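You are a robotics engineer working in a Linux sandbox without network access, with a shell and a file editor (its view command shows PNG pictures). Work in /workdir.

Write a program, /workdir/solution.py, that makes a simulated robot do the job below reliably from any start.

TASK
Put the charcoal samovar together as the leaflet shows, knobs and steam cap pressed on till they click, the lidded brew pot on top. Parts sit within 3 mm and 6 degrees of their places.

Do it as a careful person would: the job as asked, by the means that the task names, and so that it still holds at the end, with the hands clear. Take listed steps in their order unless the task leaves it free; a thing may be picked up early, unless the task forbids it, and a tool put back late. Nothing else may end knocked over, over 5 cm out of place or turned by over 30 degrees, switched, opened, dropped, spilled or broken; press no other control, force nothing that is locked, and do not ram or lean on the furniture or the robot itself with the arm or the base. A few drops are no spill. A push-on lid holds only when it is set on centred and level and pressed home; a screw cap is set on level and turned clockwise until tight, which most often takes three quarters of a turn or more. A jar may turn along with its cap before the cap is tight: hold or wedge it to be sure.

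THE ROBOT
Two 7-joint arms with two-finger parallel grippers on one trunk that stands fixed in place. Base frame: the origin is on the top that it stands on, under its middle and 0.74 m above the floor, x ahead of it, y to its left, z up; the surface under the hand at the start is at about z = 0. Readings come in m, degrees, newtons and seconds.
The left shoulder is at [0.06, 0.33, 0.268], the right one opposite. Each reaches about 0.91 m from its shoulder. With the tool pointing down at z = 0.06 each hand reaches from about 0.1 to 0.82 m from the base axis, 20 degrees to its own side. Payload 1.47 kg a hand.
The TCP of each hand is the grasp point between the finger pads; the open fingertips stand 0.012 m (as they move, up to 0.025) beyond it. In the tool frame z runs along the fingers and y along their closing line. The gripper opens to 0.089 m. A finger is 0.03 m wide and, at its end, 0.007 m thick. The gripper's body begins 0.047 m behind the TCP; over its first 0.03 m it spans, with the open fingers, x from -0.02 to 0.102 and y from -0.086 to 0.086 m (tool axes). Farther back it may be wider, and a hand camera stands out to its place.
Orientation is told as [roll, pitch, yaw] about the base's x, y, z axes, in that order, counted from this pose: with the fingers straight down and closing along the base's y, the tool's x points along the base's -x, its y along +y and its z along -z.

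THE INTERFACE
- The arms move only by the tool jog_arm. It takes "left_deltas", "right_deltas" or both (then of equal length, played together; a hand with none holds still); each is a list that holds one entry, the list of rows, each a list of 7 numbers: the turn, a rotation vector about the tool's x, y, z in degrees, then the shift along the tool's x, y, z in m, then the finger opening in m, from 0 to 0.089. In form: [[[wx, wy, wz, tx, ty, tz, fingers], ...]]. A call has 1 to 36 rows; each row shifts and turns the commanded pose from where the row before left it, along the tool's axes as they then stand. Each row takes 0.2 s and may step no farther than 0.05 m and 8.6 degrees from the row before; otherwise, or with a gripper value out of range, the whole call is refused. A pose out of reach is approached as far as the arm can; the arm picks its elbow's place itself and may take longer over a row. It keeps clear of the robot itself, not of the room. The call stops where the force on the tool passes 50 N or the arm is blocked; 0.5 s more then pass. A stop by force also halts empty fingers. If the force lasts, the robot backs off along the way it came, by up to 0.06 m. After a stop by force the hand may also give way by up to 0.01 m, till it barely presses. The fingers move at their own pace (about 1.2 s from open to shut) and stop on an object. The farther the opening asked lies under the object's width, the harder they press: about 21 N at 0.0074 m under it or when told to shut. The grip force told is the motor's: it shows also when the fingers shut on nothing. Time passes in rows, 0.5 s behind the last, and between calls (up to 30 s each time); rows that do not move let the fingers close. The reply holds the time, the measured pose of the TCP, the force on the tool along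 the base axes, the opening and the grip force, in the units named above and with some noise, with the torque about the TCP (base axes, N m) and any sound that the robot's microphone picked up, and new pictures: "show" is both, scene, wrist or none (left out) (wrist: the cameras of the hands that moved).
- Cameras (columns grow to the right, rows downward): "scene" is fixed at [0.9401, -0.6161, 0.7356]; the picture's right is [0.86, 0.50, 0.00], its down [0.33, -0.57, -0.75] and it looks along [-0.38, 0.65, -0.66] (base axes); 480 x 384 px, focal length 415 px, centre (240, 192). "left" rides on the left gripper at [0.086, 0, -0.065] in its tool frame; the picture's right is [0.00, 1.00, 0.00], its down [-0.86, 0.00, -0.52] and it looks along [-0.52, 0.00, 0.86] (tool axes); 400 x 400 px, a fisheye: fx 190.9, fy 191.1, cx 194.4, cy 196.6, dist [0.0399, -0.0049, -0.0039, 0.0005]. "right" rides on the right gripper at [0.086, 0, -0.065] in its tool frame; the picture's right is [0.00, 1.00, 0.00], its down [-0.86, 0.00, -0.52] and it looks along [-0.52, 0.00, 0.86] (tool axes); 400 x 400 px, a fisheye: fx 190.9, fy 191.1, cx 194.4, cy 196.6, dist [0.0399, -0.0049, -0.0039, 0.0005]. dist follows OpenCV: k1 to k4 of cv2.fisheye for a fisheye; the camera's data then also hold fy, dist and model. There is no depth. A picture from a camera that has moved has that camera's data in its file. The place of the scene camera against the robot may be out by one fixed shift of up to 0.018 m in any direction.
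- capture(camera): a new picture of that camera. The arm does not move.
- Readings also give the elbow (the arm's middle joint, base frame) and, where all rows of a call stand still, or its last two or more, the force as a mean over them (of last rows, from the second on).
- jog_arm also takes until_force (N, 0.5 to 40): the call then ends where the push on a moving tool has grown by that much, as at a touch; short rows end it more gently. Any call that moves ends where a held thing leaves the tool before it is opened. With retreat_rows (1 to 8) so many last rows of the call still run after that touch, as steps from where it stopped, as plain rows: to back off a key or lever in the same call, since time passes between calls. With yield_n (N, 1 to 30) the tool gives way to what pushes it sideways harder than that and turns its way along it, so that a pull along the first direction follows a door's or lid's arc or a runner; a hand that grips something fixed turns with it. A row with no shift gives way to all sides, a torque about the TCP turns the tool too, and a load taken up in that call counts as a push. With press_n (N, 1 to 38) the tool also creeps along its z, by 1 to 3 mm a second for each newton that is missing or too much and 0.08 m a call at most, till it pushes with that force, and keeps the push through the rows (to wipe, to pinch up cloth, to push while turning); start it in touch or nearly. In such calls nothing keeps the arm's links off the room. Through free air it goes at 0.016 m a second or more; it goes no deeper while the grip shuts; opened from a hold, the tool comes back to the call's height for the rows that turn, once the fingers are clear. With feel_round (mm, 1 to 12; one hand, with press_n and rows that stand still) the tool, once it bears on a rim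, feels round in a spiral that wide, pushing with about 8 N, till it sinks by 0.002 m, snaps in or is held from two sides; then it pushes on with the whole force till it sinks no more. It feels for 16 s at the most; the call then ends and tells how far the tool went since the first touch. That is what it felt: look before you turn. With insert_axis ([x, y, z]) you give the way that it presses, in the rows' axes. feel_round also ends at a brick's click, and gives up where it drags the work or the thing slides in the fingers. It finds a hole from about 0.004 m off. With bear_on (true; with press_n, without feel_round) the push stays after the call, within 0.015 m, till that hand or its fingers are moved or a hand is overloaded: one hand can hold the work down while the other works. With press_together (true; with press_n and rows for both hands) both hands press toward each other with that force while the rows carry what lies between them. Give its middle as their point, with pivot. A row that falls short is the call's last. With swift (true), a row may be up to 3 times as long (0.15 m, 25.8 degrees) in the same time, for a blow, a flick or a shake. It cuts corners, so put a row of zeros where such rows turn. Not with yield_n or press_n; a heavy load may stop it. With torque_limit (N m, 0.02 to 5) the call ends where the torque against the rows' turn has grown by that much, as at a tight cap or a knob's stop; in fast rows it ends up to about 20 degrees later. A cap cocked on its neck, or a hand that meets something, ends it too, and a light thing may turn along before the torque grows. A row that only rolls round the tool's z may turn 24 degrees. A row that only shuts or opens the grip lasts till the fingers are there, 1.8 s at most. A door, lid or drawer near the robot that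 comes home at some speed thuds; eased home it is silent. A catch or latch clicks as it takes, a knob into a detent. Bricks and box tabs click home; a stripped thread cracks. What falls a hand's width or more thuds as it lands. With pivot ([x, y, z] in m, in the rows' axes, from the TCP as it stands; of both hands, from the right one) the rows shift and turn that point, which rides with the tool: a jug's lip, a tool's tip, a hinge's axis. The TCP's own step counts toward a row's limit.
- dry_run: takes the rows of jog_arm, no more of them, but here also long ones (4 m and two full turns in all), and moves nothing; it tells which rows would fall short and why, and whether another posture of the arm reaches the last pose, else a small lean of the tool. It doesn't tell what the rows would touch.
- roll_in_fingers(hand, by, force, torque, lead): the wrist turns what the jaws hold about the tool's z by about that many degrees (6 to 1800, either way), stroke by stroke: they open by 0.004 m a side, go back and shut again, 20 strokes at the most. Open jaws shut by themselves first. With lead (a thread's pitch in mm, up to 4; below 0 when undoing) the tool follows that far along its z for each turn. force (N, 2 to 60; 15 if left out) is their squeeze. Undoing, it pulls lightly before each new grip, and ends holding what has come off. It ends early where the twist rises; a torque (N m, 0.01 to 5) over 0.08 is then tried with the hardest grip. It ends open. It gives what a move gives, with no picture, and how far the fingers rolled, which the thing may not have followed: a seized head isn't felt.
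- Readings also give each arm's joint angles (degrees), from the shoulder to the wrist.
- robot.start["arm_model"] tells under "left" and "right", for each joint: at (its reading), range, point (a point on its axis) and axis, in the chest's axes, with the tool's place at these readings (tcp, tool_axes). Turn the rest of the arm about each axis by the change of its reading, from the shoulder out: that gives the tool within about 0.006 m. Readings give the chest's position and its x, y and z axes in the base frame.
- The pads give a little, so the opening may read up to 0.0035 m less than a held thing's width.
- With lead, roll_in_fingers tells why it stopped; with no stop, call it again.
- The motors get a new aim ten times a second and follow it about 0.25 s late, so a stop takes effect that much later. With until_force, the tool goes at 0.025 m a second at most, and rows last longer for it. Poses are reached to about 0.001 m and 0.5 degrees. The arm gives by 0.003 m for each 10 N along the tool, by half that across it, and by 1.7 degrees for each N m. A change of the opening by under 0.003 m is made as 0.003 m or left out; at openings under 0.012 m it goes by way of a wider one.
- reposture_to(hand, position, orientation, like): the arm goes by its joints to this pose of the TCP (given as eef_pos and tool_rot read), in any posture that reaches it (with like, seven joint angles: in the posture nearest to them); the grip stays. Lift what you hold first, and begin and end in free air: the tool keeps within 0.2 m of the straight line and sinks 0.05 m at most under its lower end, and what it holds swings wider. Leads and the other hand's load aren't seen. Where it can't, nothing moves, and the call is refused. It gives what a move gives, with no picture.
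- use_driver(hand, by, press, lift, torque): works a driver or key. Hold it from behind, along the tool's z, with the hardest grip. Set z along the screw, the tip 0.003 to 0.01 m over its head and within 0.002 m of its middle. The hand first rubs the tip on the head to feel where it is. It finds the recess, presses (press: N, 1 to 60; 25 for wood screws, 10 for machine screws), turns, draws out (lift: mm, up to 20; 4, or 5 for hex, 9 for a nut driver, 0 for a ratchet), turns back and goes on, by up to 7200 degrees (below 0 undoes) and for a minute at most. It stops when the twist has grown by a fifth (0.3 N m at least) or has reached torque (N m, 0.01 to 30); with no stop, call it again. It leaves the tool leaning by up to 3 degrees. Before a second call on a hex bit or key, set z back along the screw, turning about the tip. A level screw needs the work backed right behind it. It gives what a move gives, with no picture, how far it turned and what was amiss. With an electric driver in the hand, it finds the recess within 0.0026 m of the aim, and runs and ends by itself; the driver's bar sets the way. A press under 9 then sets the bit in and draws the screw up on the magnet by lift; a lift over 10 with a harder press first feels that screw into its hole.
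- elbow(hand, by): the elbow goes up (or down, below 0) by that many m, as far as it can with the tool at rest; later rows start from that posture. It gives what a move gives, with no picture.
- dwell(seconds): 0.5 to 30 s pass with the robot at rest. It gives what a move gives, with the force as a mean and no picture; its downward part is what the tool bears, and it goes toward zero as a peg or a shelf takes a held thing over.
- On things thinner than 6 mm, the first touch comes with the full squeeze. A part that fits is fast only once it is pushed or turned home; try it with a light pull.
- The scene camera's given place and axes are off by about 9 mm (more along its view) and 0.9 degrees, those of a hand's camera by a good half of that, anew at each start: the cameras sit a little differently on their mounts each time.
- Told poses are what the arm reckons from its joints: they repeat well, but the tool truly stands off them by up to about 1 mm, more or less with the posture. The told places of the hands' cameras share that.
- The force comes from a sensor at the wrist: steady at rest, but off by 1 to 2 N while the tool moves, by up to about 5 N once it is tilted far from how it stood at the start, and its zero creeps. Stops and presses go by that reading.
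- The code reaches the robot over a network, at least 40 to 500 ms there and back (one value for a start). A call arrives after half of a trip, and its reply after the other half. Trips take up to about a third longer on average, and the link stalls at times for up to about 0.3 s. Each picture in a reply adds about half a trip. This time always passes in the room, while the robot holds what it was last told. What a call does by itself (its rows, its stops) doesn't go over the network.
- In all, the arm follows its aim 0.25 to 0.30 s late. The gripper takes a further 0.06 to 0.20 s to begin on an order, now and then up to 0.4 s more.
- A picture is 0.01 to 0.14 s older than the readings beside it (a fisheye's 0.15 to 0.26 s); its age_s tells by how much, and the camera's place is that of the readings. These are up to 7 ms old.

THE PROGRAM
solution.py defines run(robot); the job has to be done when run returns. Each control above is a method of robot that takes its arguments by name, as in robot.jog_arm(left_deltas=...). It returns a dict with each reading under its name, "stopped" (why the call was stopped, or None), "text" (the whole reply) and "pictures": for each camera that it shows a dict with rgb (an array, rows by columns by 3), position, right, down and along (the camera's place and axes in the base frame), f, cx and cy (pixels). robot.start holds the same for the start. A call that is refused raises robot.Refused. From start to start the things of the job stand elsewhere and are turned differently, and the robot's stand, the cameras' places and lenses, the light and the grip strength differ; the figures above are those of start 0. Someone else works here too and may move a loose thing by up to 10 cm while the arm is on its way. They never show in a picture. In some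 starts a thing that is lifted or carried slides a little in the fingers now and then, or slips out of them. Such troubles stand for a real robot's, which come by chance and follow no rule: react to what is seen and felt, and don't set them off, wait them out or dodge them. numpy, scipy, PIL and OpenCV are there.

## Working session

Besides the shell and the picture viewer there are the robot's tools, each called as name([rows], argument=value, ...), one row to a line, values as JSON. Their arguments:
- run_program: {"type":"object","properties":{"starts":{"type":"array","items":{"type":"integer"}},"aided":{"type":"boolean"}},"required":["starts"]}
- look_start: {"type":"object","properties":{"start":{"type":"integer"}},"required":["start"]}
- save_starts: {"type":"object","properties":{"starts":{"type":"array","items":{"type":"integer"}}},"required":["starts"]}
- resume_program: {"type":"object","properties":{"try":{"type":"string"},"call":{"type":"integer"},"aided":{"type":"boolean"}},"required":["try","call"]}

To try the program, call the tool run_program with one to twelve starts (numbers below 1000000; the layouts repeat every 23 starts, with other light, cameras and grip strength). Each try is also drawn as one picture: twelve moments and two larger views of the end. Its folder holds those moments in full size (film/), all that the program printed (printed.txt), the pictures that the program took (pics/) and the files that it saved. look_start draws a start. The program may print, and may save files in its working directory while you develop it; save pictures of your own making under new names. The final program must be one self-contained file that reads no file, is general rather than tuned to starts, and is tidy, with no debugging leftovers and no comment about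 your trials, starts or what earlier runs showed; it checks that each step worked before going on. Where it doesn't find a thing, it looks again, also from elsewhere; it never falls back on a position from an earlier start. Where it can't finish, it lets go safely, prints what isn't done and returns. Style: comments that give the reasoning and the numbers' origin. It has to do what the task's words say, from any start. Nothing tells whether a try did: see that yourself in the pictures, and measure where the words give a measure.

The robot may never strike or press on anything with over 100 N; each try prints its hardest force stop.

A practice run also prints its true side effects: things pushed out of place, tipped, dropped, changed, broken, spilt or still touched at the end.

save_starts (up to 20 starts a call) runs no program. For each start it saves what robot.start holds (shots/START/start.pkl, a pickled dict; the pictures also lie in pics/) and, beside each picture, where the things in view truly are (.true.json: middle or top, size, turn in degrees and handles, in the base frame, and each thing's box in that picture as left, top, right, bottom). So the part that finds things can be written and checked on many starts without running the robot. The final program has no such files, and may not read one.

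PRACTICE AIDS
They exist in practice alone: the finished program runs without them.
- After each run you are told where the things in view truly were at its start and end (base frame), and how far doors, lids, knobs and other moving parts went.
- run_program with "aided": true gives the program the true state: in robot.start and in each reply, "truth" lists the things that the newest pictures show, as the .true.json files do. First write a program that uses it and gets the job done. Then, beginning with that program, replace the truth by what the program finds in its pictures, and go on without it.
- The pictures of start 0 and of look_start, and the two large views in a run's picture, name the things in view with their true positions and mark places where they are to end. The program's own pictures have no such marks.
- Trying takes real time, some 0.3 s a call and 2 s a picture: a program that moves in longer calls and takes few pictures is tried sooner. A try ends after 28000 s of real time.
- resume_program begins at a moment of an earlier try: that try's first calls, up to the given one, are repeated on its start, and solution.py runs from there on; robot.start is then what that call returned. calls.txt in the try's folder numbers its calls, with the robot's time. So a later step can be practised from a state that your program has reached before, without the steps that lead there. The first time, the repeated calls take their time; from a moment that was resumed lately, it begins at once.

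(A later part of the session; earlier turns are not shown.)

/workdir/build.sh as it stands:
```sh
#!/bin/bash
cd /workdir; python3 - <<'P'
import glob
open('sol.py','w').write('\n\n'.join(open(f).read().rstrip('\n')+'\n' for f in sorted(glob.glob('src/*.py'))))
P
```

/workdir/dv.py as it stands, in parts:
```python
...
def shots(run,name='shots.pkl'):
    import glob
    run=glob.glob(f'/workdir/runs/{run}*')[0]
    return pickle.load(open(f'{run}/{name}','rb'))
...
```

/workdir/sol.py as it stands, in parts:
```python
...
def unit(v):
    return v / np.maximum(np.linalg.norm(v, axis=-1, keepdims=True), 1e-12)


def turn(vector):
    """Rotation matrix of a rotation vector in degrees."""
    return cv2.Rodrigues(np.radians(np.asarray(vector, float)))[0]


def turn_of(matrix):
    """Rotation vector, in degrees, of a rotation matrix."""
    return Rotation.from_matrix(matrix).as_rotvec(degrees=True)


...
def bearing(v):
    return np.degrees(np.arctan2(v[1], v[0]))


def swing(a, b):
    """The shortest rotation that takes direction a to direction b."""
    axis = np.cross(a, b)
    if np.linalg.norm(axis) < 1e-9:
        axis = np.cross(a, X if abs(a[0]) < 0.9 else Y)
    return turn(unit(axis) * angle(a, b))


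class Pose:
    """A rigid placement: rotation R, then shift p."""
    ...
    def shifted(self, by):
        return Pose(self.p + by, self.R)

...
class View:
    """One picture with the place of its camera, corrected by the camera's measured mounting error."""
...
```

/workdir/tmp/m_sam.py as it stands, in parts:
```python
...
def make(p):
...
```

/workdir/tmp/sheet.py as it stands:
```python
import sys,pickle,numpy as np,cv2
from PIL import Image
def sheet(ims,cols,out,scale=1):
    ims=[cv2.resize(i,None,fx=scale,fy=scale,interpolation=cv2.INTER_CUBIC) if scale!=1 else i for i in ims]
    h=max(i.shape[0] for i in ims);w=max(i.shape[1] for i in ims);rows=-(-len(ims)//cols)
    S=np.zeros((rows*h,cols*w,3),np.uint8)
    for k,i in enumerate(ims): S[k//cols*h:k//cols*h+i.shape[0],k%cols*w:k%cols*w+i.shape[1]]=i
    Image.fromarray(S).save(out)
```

View /workdir/tmp/a.png

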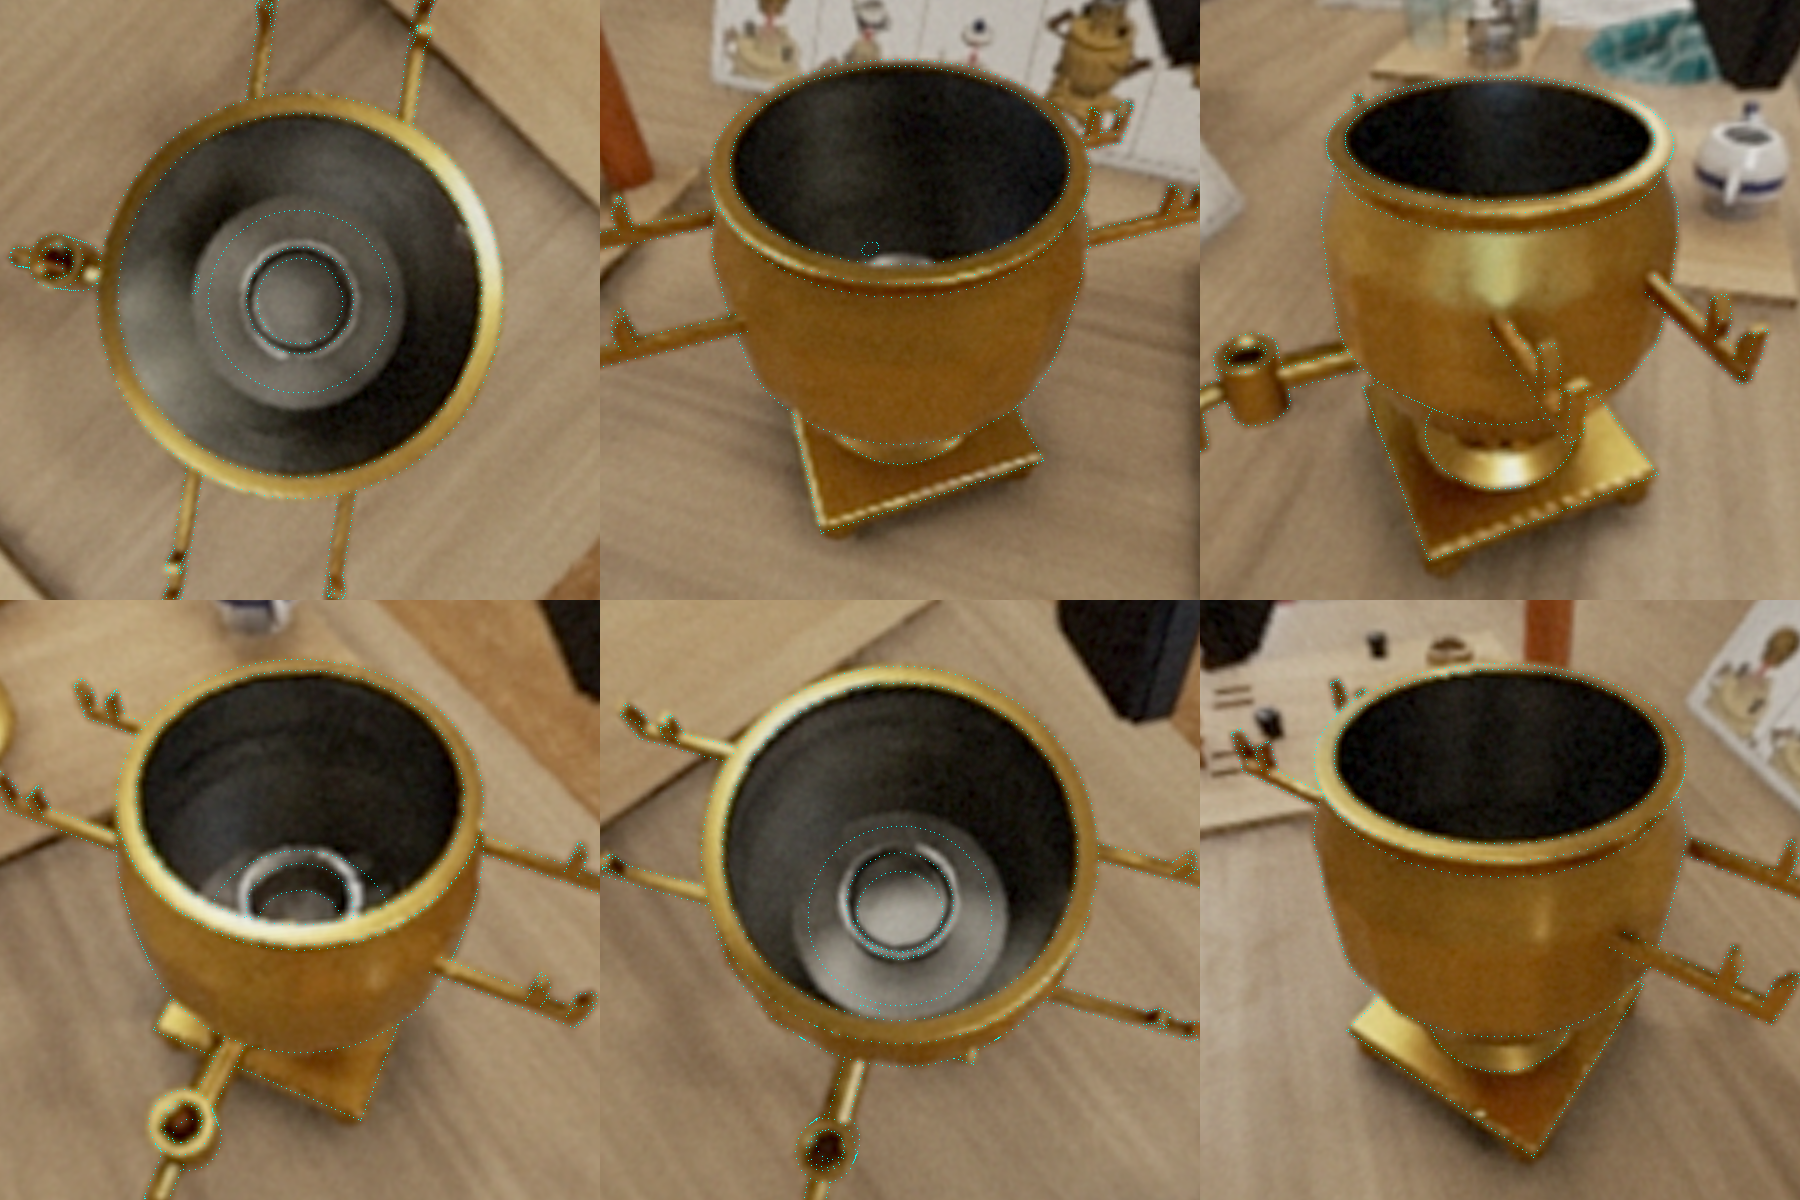

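```bash
cd /workdir
cat > src/50_arm.py <<'E'
# ---------------------------------------------------------------- arms

DOWN = np.diag([-1.0, 1.0, -1.0])  # the tool's axes at roll = pitch = yaw = 0
WIDE = 0.089


def tool_turn(yaw, lean=(0, 0, 0)):
    """Tool axes: fingers down and turned by yaw, then tipped by the level rotation vector lean."""
    return turn(lean) @ turn(Z * yaw) @ DOWN


def yaw_and_lean(R):
    tip = swing(-Z, R[:, 2])
    return bearing((tip.T @ R @ DOWN)[:, 0]), turn_of(tip)


class Chain:
    """Kinematics of one arm, from the joint axes that the robot tells."""

    def __init__(self, model, chest):
        self.at = np.array(model['at'])
        self.points = chest(model['point'])
        self.axes = unit(np.array(model['axis'])) @ chest.R.T
        u, _, vt = np.linalg.svd(np.array(model['tool_axes']).T)
        self.tool = chest @ Pose(model['tcp'], u @ vt)
        self.shoulder = self.points[0]
        self.side = np.sign(self.shoulder[1])

    def forward(self, joints):
        """The tool's pose, and a point and the direction of each joint axis."""
        R, p, points, axes = np.eye(3), np.zeros(3), [], []
        for point, axis, change in zip(self.points, self.axes, joints - self.at):
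            points.append(R @ point + p)
            axes.append(R @ axis)
            R = R @ turn(axis * change)
            p = points[-1] - R @ point
        return Pose(p, R) @ self.tool, np.array(points), np.array(axes)

    def wind(self, pose):
        """The tool's yaw against the arm's own heading: 180 in the middle of the last joint's range."""
        wrist = pose.p - 0.25 * pose.axis - self.shoulder
        return (yaw_and_lean(pose.R)[0] - bearing(wrist)) % 360

    def solve(self, pose):
        """Joint angles for the pose with the elbow straight up (third joint at 0), or None."""
        wrist = pose.p - 0.25 * pose.axis - self.shoulder
        joints = np.array([-self.side * bearing(wrist), 20, 0, 100, 0, 60, self.side * (self.wind(pose) - 180)])
        used = [0, 1, 3, 4, 5, 6]
        for _ in range(25):
            tool, points, axes = self.forward(joints)
            error = np.concatenate([pose.p - tool.p, 0.3 * cv2.Rodrigues(pose.R @ tool.R.T)[0].ravel()])
            if np.linalg.norm(error) < 0.0005:
                return joints
            slope = np.hstack([np.cross(axes, tool.p - points), 0.3 * axes])[used]
            step = np.degrees(np.linalg.solve(slope @ slope.T + 2e-5 * np.eye(6), slope @ error))
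            joints[used] += step * min(1, 25 / np.abs(step).max())
        return None

    def strain(self, pose):
        """0 for an easy posture, growing towards the limits, inf beyond them. The limits keep off the
        stretched elbow, the straight wrist (where the arm flips) and the ends of the joints' ranges."""
        joints = self.solve(pose)
        if joints is None:
            return np.inf, None
        margins = np.array([joints[3] - 32, 172 - joints[3], joints[5] - 14, 150 - joints[5],
                            110 - abs(joints[4]), 168 - abs(joints[6])])
        if margins.min() < 0:
            return np.inf, None
        return float((np.maximum(1 - margins / 25, 0) ** 2).sum()), joints


class Arm:
    """One hand: its readings, its commanded pose and the moves that it can make."""

    def __init__(self, link, name):
        self.link, self.name = link, name
        start = link.reading
        self.chain = Chain(start['arm_model'][name], Pose(start['chest position'], np.array(start['chest axes']).T))
        self.aim = self.pose
        self.opening = WIDE
        self.mount = Pose()

    def read(self, key):
        return np.array(self.link.reading[f'{self.name}_{key}'])

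    @property
    def pose(self):
        return Pose(self.read('eef_pos'), Rotation.from_euler('xyz', self.read('tool_rot'), degrees=True).as_matrix() @ DOWN)

    @property
    def width(self):
        return float(self.read('grip_width'))

    def rows(self, poses, step, turn_step):
        """Rows that lead from the commanded pose through the given ones."""
        rows, here = [], self.aim
        for goal in poses:
            twist, shift = turn_of(here.R.T @ goal.R), goal.p - here.p
            n = int(max(1, np.ceil(np.linalg.norm(shift) / step), np.ceil(np.linalg.norm(twist) / turn_step)))
            for k in range(n):
                rows.append([*(twist / n), *(shift / n @ here.R @ turn(twist * k / n)), self.opening])
            here = goal
        return np.array(rows).tolist()

    def follow(self, poses, step=0.04, turn_step=8.0, rest=0, **options):
        """Go through the poses and rest for some rows. Tells why the arm stopped early, or None."""
        rows = self.rows(poses, step, turn_step) + [[0.0] * 6 + [self.opening]] * rest
        stopped = None
        while rows and not stopped:
            stopped = self.link.call('jog_arm', **{f'{self.name}_deltas': [rows[:36]]}, **options)['stopped']
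            rows = rows[36:]
        # The robot keeps its commanded pose from call to call, unless something cut the call short or
        # moved the tool by feel.
        now = self.pose
        missed = np.linalg.norm(now.p - poses[-1].p) > 0.004 or np.linalg.norm(turn_of(now.R.T @ poses[-1].R)) > 2
        self.aim = now if stopped or missed or 'press_n' in options else poses[-1]
        return stopped

    def path(self, start, goal, height):
        """Up to the height, across and down. The yaw goes the way that keeps the last joint in range."""
        ends = []
        for pose in (start, goal):
            yaw, lean = yaw_and_lean(pose.R)
            wrist = pose.p - 0.25 * pose.axis - self.chain.shoulder
            ends.append(np.array([*pose.p[:2], max(height, pose.p[2]), bearing(wrist) + self.chain.wind(pose), *lean]))
        change = ends[1] - ends[0]
        n = int(np.ceil(max(np.linalg.norm(change[:3]) / 0.04, (abs(change[3]) + np.linalg.norm(change[4:])) / 8, 1)))
        states = [ends[0] + change * k / n for k in range(n + 1)]
        return [Pose(s[:3], tool_turn(s[3], s[4:])) for s in states] + [goal]

    def look(self):
        view = View(self.link.robot.capture(camera=self.name)['pictures'][self.name], self.mount)
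        return view


class Link:
    """The robot and its newest readings."""

    def __init__(self, robot):
        self.robot, self.reading = robot, robot.start

    def call(self, tool, **arguments):
        self.reading = getattr(self.robot, tool)(**arguments)
        return self.reading
E
./build.sh; cat > ex.py <<'E'
"""dev: exploration with the sol.py arm layer"""
import sys,pickle; sys.path.insert(0,'/workdir')
from sol import *
np.set_printoptions(precision=2,suppress=True,linewidth=160)
CAM=Pose([.086,0,-.065],np.array([[0,1,0],[-.8556,0,-.5176],[-.5176,0,.8556]]).T)
class Ex:
    def __init__(s,robot):
        s.r=robot; s.link=Link(robot); s.L=Arm(s.link,'left'); s.R=Arm(s.link,'right'); s.shots=[]
        s.truth=robot.start.get('truth',[])
    def snap(s,a,tag=''):
        r=s.r.capture(camera=a.name); s.shots.append((tag,a.name,r,dict(s.link.reading,pictures=None))); s.note(r); return r
    def note(s,r):
        new=r.get('truth',[]); cnt=lambda L,n:sum(t['name']==n for t in L)
        names={t['name'] for t in new if cnt(new,t['name'])>=cnt(s.truth,t['name'])}
        s.truth=[t for t in s.truth if t['name'] not in names]+[t for t in new if t['name'] in names]
    def get(s,name,k=0): return [t for t in s.truth if t['name']==name][k]
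    def save(s): pickle.dump(s.shots,open('shots.pkl','wb'))
    def go(s,a,pose,height=0,**kw):
        st=a.follow(a.path(a.aim,pose,height),**kw)
        if st: print('STOP',st)
        return st
    def clear(s,pose):
        P=[(x,sg*y,z) for x in(-.017,.017) for sg in(-1,1) for y,z in((.045,.015),(.055,.015),(.06,-.02),(.085,-.05),(.045,-.02))]
        P+=[(x,y,z) for x in(-.025,0,.025) for y in np.linspace(-.045,.045,5) for z in(-.047,-.09,-.13,-.18)]+[(x,y,z) for x in(.05,.07,.085,.105) for y in(-.015,.015) for z in(-.055,-.085)]
        P=pose(P); c=P[:,2].min()-.012
        for t in s.truth:
            if 'board' in t['name']: continue
            q=(P-t['centre'])@turn(Z*t['yaw']); h=np.array(t['size'])/2
            if t['tilt']>30: h=np.array([h.max(),h.max(),t['centre'][2]])
            c=min(c,np.linalg.norm(np.maximum(abs(q)-h,0),axis=1).min())
        return c
    def view(s,a,target,dist,yaw,elev,tag,off=(0,0),height=.24):
        R=tool_turn(yaw)@turn(Y*(elev-58.8)); al=R@CAM.R[:,2]
        eye=np.array(target)-dist*al
        R=R@CAM.R@turn([off[0],off[1],0])@CAM.R.T
        p=Pose(eye-R@CAM.p,R)
        if s.clear(p)<.008: return False
        if any(not np.isfinite(a.chain.strain(q)[0]) for q in (p,Pose([*p.p[:2],max(height,p.p[2])],R))): return False
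        s.go(a,p,height,rest=1); s.snap(a,tag); return True
E
cat > solution.py <<'E'
import sys; sys.path.insert(0,'/workdir')
from ex import *
def run(robot):
    e=Ex(robot); t=e.get('charcoal samovar'); B=Pose(t['centre'],turn(Z*t['yaw']))((0,.0265,-.075))
    rng=np.random.default_rng(int(t['yaw'])+500)
    park={'left':Pose([.3,.45,.35],tool_turn(180)),'right':Pose([.3,-.45,.35],tool_turn(180))}
    for a in (e.L,e.R): e.snap(a,'start'); e.go(a,park[a.name],.38)
    for a in (e.L,e.R):
        n=0
        for yaw in np.linspace(10,350,16):
            for k in range(20):
                if e.view(a,B+[0,0,.12],rng.uniform(.13,.26),yaw,rng.uniform(35,88),'cal',(rng.uniform(-12,35),rng.uniform(-30,30)),.25): n+=1; break
        print(a.name,n,a.read('joint angles'),a.chain.solve(a.pose))
        e.go(a,park[a.name],.3)
    a=e.R
    # small corrections
    for goal in (Pose([.42,-.33,.22],tool_turn(150)),Pose([.55,-.2,.25],tool_turn(100))):
        e.go(a,goal); print('err',(a.pose.p-goal.p)*1e3,turn_of(a.pose.R@goal.R.T))
        a.follow([a.aim],rest=3); print('rest',(a.pose.p-goal.p)*1e3,turn_of(a.pose.R@goal.R.T))
        for k in range(3):
            a.follow([Pose(a.aim.p+goal.p-a.pose.p,goal.R@a.pose.R.T@a.aim.R)]); print('corr',(a.pose.p-goal.p)*1e3,turn_of(a.pose.R@goal.R.T))
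    for a,y in ((e.R,-.55),):
        for op in (.089,.07,.05,.03,.02,.0):
            a.opening=op; e.go(a,Pose([.33,y,.04],tool_turn(150)),rest=4); e.snap(a,'open')
            st=a.follow([a.aim.shifted([0,0,-.04])],step=.002,until_force=2)
            print(op,a.width,a.pose.p*1e3,a.read('ft_force'),st)
        a.follow([a.aim.shifted([0,0,.1])])
    print(e.link.reading['text'])
    e.save()
E
```

```text
(no output)
```

run_program(starts=[5,6,22], aided=true)

```text
start 5: the program ran to its end; ended at 215 s after 101 calls; force stops 0; side effects: none; picture: runs/008_start5/film.png
truly, at the start (base frame, m): charcoal samovar middle [0.56, 0.062, 0.075], turned -21.0 degrees; copper flue middle [0.628, -0.117, 0.07], turned -1.0 degrees; ring lid middle [0.483, 0.269, 0.026], turned 180.0 degrees; tap key middle [0.628, -0.342, 0.037], turned -152.0 degrees; wooden grip middle [0.545, -0.224, 0.019], turned -137.0 degrees; wooden grip middle [0.435, -0.187, 0.019], turned -104.0 degrees; samovar crown middle [0.596, 0.424, 0.027], turned -171.0 degrees; little brew pot middle [0.67, 0.262, 0.036], turned -115.0 degrees; brew pot lid middle [0.685, 0.425, 0.023], turned -60.0 degrees; black lid knob middle [0.55, -0.075, 0.011], turned 0.0 degrees; black lid knob middle [0.493, -0.297, 0.021], turned 51.0 degrees; steam cap middle [0.405, -0.342, 0.019], turned 18.0 degrees; samovar leaflet middle [0.216, -0.008, 0.133], turned 100.0 degrees; polishing board middle [0.537, -0.232, 0.015], turned 92.0 degrees; drying board middle [0.555, 0.326, 0.005], turned 88.0 degrees
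truly, at the end (base frame, m): charcoal samovar middle [0.56, 0.062, 0.075], turned -21.0 degrees; copper flue middle [0.628, -0.117, 0.07], turned -1.0 degrees; ring lid middle [0.483, 0.269, 0.026], turned 180.0 degrees; tap key middle [0.628, -0.342, 0.037], turned -152.0 degrees; wooden grip middle [0.545, -0.224, 0.019], turned -137.0 degrees; wooden grip middle [0.435, -0.187, 0.019], turned -104.0 degrees; samovar crown middle [0.596, 0.424, 0.027], turned -171.0 degrees; little brew pot middle [0.67, 0.262, 0.036], turned -115.0 degrees; brew pot lid middle [0.685, 0.425, 0.023], turned -60.0 degrees; black lid knob middle [0.55, -0.075, 0.011], turned 0.0 degrees; black lid knob middle [0.493, -0.297, 0.021], turned 51.0 degrees; steam cap middle [0.405, -0.342, 0.019], turned 18.0 degrees; gilt-rimmed glass middle [0.338, 0.635, 0.051], turned 90.0 degrees; glass holder middle [0.422, 0.608, 0.038], turned 90.0 degrees; polishing board middle [0.537, -0.232, 0.015], turned 92.0 degrees; glass board middle [0.38, 0.67, 0.005], turned 90.0 degrees
left 16 [  27.6   17.2   -1.1   99.4   -6.    61.2 -157.9] [  26.62   17.25    0.     99.41   -6.35   61.18 -157.76]
right 16 [  33.    40.3   13.1   57.7   -0.5   91.1 -125. ] [  40.34   39.81    0.     57.54    7.41   91.5  -128.88]
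err [ 1.7  0.3 -0.2] [ 0.22 -0.01  0.2 ]
rest [ 1.5  0.  -0.1] [ 0.17 -0.1   0.2 ]
corr [ 0.2  0.3 -0.4] [-0.07  0.27  0.3 ]
corr [-0.7 -0.4  0.7] [ 0.26 -0.15 -0.3 ]
corr [ 0.7 -0.5 -0.4] [-0.5  -0.06 -0.2 ]
err [1.6 1.  0. ] [-0.12  0.08  0.2 ]
rest [1.4 0.5 0.1] [-0.12  0.08  0.3 ]
corr [ 0.1 -0.1  0. ] [-0.12  0.08  0.3 ]
corr [-0.6  0.3  0.4] [ 0.17 -0.38 -0.3 ]
corr [ 0.2 -0.6 -0.6] [ 0.33  0.46 -0.3 ]
0.089 0.0888 [ 332.2 -550.2   12.7] [0.6 0.  1. ] stopped in row 15 (right hand): the force on the tool changed by as much as was asked; the commanded pose now lies on the row's line, as far along as the tool got
0.07 0.0699 [ 330.3 -550.2   19.1] [0.4 0.  0.6] stopped in row 12 (right hand): the force on the tool changed by as much as was asked; the commanded pose now lies on the row's line, as far along as the tool got
0.05 0.05 [ 330.2 -550.1   23.3] [1.2 0.  0.6] stopped in row 10 (right hand): the force on the tool changed by as much as was asked; the commanded pose now lies on the row's line, as far along as the tool got
0.03 0.03 [ 329.7 -549.6   -0.2] [0.1 0.5 0.4] None
0.02 0.02 [ 329.9 -549.8    0.3] [0.3 0.  0.7] None
0.0 0.0 [ 329.8 -549.9    0.3] [ 0.6 -0.2  0.2] None
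t: 214.9
left_eef_pos: [0.3008, 0.4497, 0.3514]
left_tool_rot: [0.2, 0.0, 180.0]
left_ft_force: [0.0, -0.1, 0.2]
left_wrist_torque: [0.01, 0.01, 0.0]
left_grip_width: 0.0888
left_gripper_force: 0.0
left_joint angles: [-11.5, -41.3, -9.6, 131.1, -6.2, 89.9, -18.8]
left_elbow: [-0.0929, 0.3081, 0.5219]
right_eef_pos: [0.3291, -0.5494, 0.0999]
right_tool_rot: [-0.1, 0.3, 149.9]
right_ft_force: [0.5, 0.2, 0.0]
right_wrist_torque: [-0.05, 0.07, 0.0]
right_grip_width: 0.0
right_gripper_force: 22.4
right_joint angles: [-23.8, -11.4, -15.9, 152.3, -4.7, 38.5, -5.7]
right_elbow: [0.0471, -0.34, 0.5651]
right joints allow a turn about the tool's z of: [190.0, -210.0]
chest position: [-0.0001, 0.0, 0.268]
chest axes: [[1.0, -0.0001, 0.0], [0.0001, 1.0, 0.0], [0.0, 0.0, 1.0]]

start 6: the program ran to its end; ended at 190 s after 101 calls; force stops 0; side effects: none; picture: runs/008_start6/film.png
truly, at the start (base frame, m): charcoal samovar middle [0.558, -0.053, 0.075], turned -29.0 degrees; copper flue middle [0.561, -0.257, 0.07], turned 166.0 degrees; ring lid middle [0.448, 0.216, 0.026], turned 34.0 degrees; tap key middle [0.624, -0.221, 0.037], turned 176.0 degrees; wooden grip middle [0.432, -0.222, 0.019], turned 89.0 degrees; wooden grip middle [0.531, -0.414, 0.019], turned 34.0 degrees; samovar crown middle [0.515, 0.358, 0.023], turned 108.0 degrees; little brew pot middle [0.597, 0.212, 0.036], turned 14.0 degrees; brew pot lid middle [0.644, 0.128, 0.023], turned 7.0 degrees; black lid knob middle [0.384, -0.3, 0.011], turned 21.0 degrees; black lid knob middle [0.432, -0.305, 0.021], turned 13.0 degrees; steam cap middle [0.609, -0.405, 0.019], turned -133.0 degrees; samovar leaflet middle [0.223, -0.002, 0.133], turned 100.0 degrees; polishing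 board middle [0.54, -0.315, 0.015], turned 90.0 degrees; drying board middle [0.529, 0.225, 0.005], turned 94.0 degrees
truly, at the end (base frame, m): charcoal samovar middle [0.558, -0.053, 0.075], turned -29.0 degrees; copper flue middle [0.561, -0.257, 0.07], turned 166.0 degrees; ring lid middle [0.448, 0.216, 0.026], turned 34.0 degrees; tap key middle [0.624, -0.221, 0.037], turned 176.0 degrees; wooden grip middle [0.432, -0.222, 0.019], turned 89.0 degrees; wooden grip middle [0.531, -0.414, 0.019], turned 34.0 degrees; samovar crown middle [0.515, 0.358, 0.023], turned 108.0 degrees; little brew pot middle [0.597, 0.212, 0.036], turned 14.0 degrees; brew pot lid middle [0.644, 0.128, 0.023], turned 7.0 degrees; black lid knob middle [0.384, -0.3, 0.011], turned 21.0 degrees; black lid knob middle [0.432, -0.305, 0.021], turned 13.0 degrees; steam cap middle [0.609, -0.405, 0.019], turned -133.0 degrees; gilt-rimmed glass middle [0.338, 0.535, 0.051], turned 90.0 degrees; polishing board middle [0.54, -0.315, 0.015], turned 90.0 degrees; glass holder middle [0.422, 0.508, 0.038], turned 90.0 degrees; gilt-rimmed glass middle [0.338, 0.655, 0.051], turned 90.0 degrees
1.2  0.1 -0.7] [ 0.   0.  -0.2]
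err [ 0.3 -1.  -0.8] [-0.31  0.05 -0.2 ]
rest [ 0.3 -1.1  0.4] [-0.31  0.05 -0.2 ]
corr [-0.2 -0.5 -0.9] [ 0.41 -0.03 -0.2 ]
corr [0.1 0.7 0.4] [-0.31  0.05  0.3 ]
corr [ 0.1 -0.7  0.5] [ 0.41 -0.03 -0.2 ]
0.089 0.0888 [ 328.9 -550.5   12.3] [ 0.4 -0.2  0.7] stopped in row 16 (right hand): the force on the tool changed by as much as was asked; the commanded pose now lies on the row's line, as far along as the tool got
STOP stopped in row 3 (right hand): the held thing left the tool; the commanded pose is now the measured one
0.07 0.07 [ 329.5 -549.8   18.8] [ 0.  -0.9  1. ] stopped in row 12 (right hand): the force on the tool changed by as much as was asked; the commanded pose now lies on the row's line, as far along as the tool got
STOP stopped in row 3 (right hand): the held thing left the tool; the commanded pose is now the measured one
0.05 0.05 [ 330.  -550.2   22.9] [ 0.3 -0.1  0.7] stopped in row 11 (right hand): the force on the tool changed by as much as was asked; the commanded pose now lies on the row's line, as far along as the tool got
0.03 0.03 [ 329.8 -550.2   24.7] [-0.2 -0.7  0.8] stopped in row 9 (right hand): the force on the tool changed by as much as was asked; the commanded pose now lies on the row's line, as far along as the tool got
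0.02 0.02 [ 329.7 -549.9   25.1] [-0.2 -0.4  0.7] stopped in row 9 (right hand): the force on the tool changed by as much as was asked; the commanded pose now lies on the row's line, as far along as the tool got
0.0 0.0 [ 329.9 -549.9   24.3] [ 0.2 -0.3  0.8] stopped in row 10 (right hand): the force on the tool changed by as much as was asked; the commanded pose now lies on the row's line, as far along as the tool got
t: 190.3
left_eef_pos: [0.2999, 0.4491, 0.3518]
left_tool_rot: [0.0, 0.0, -179.8]
left_ft_force: [0.3, -0.2, 0.1]
left_wrist_torque: [0.04, 0.04, -0.02]
left_grip_width: 0.0888
left_gripper_force: 0.0
left_joint angles: [4.2, -44.2, -19.0, 130.8, -13.1, 91.7, -9.8]
left_elbow: [-0.107, 0.3591, 0.513]
right_eef_pos: [0.3307, -0.5497, 0.1236]
right_tool_rot: [0.0, 0.0, 150.1]
right_ft_force: [0.2, -0.5, 0.4]
right_wrist_torque: [0.06, 0.04, 0.01]
right_grip_width: 0.0
right_gripper_force: 22.0
right_joint angles: [9.1, -20.6, -48.7, 149.6, -21.4, 46.4, 7.4]
right_elbow: [-0.003, -0.38, 0.555]
right joints allow a turn about the tool's z of: [180.0, -210.0]
chest position: [-0.0001, -0.0, 0.2681]
chest axes: [[1.0, 0.0, 0.0], [0.0, 1.0, 0.0], [0.0, 0.0, 1.0]]

start 22: the program ran to its end; ended at 230 s after 101 calls; force stops 0; side effects: none; picture: runs/008_start22/film.png
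truly, at the start (base frame, m): charcoal samovar middle [0.443, -0.052, 0.075], turned -83.0 degrees; copper flue middle [0.526, -0.368, 0.07], turned -21.0 degrees; ring lid middle [0.386, 0.16, 0.024], turned 5.0 degrees; tap key middle [0.695, -0.219, 0.027], turned 169.0 degrees; wooden grip middle [0.631, -0.409, 0.019], turned -13.0 degrees; wooden grip middle [0.364, -0.322, 0.009], turned -25.0 degrees; samovar crown middle [0.6, 0.239, 0.027], turned -98.0 degrees; little brew pot middle [0.58, 0.152, 0.036], turned 169.0 degrees; brew pot lid middle [0.579, 0.325, 0.023], turned -161.0 degrees; black lid knob middle [0.647, -0.317, 0.021], turned -63.0 degrees; black lid knob middle [0.461, -0.325, 0.021], turned -26.0 degrees; steam cap middle [0.506, -0.196, 0.019], turned 72.0 degrees; samovar leaflet middle [0.19, -0.035, 0.133], turned 97.0 degrees; drying board middle [0.55, 0.218, 0.005], turned 83.0 degrees; polishing board middle [0.54, -0.315, 0.015], turned 90.0 degrees
truly, at the end (base frame, m): charcoal samovar middle [0.443, -0.052, 0.075], turned -83.0 degrees; copper flue middle [0.526, -0.368, 0.07], turned -21.0 degrees; ring lid middle [0.386, 0.16, 0.024], turned 5.0 degrees; tap key middle [0.695, -0.219, 0.027], turned 169.0 degrees; wooden grip middle [0.631, -0.409, 0.019], turned -13.0 degrees; wooden grip middle [0.364, -0.322, 0.009], turned -25.0 degrees; samovar crown middle [0.6, 0.239, 0.027], turned -98.0 degrees; little brew pot middle [0.58, 0.152, 0.036], turned 169.0 degrees; brew pot lid middle [0.579, 0.325, 0.023], turned -161.0 degrees; black lid knob middle [0.647, -0.317, 0.021], turned -63.0 degrees; black lid knob middle [0.461, -0.325, 0.021], turned -26.0 degrees; steam cap middle [0.506, -0.196, 0.019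], turned 72.0 degrees; gilt-rimmed glass middle [0.338, 0.535, 0.051], turned 90.0 degrees; polishing board middle [0.54, -0.315, 0.015], turned 90.0 degrees; glass holder middle [0.422, 0.508, 0.038], turned 90.0 degrees; glass board middle [0.38, 0.57, 0.005], turned 90.0 degrees
0.5  0. ] [-0.1  -0.17  0.4 ]
err [-0.2 -0.3 -0.7] [-0.13  0.18 -0.1 ]
rest [-0.3 -0.3 -0.7] [-0.13  0.18 -0.1 ]
corr [0.1 0.3 0.2] [ 0.31 -0.05 -0.1 ]
corr [-0.2 -0.7  0.2] [-0.46 -0.28 -0.1 ]
corr [0.1 0.2 0.2] [-0.13  0.18 -0.1 ]
0.089 0.0888 [ 329. -550.   12.] [-0.2 -0.2  0.7] stopped in row 16 (right hand): the force on the tool changed by as much as was asked; the commanded pose now lies on the row's line, as far along as the tool got
STOP stopped in row 3 (right hand): the held thing left the tool; the commanded pose is now the measured one
0.07 0.0704 [ 330.  -549.    18.4] [-0.3  0.2  0.3] stopped in row 13 (right hand): the force on the tool changed by as much as was asked; the commanded pose now lies on the row's line, as far along as the tool got
STOP stopped in row 3 (right hand): the held thing left the tool; the commanded pose is now the measured one
0.05 0.0504 [ 328.7 -549.6   22.7] [-0.2  0.3  0.6] stopped in row 11 (right hand): the force on the tool changed by as much as was asked; the commanded pose now lies on the row's line, as far along as the tool got
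0.03 0.0304 [ 331.1 -550.6   24.9] [-0.7  0.   1.1] stopped in row 10 (right hand): the force on the tool changed by as much as was asked; the commanded pose now lies on the row's line, as far along as the tool got
0.02 0.0204 [ 329.7 -549.7   25. ] [-0.3 -0.2  0.9] stopped in row 10 (right hand): the force on the tool changed by as much as was asked; the commanded pose now lies on the row's line, as far along as the tool got
0.0 0.0 [ 329.6 -550.3   24. ] [-0.5 -0.1  0.6] stopped in row 10 (right hand): the force on the tool changed by as much as was asked; the commanded pose now lies on the row's line, as far along as the tool got
t: 230.1
left_eef_pos: [0.3003, 0.4499, 0.3505]
left_tool_rot: [-0.1, -0.1, -179.9]
left_ft_force: [0.2, 0.5, -0.1]
left_wrist_torque: [-0.06, 0.04, 0.03]
left_grip_width: 0.0888
left_gripper_force: 0.1
left_joint angles: [-13.9, -41.2, -8.0, 131.3, -5.4, 89.6, -19.8]
left_elbow: [-0.091, 0.3, 0.523]
right_eef_pos: [0.3298, -0.5496, 0.1243]
right_tool_rot: [0.0, 0.3, 150.4]
right_ft_force: [0.2, -0.3, -0.3]
right_wrist_torque: [0.04, 0.02, -0.01]
right_grip_width: 0.0
right_gripper_force: 22.6
right_joint angles: [-42.8, -14.4, 3.7, 150.7, 1.4, 43.4, -10.6]
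right_elbow: [0.046, -0.312, 0.565]
right joints allow a turn about the tool's z of: [230.0, -170.0]
chest position: [-0.0, 0.0, 0.2681]
chest axes: [[1.0, 0.0, 0.0], [0.0, 1.0, 0.0], [0.0, 0.0, 1.0]]
```

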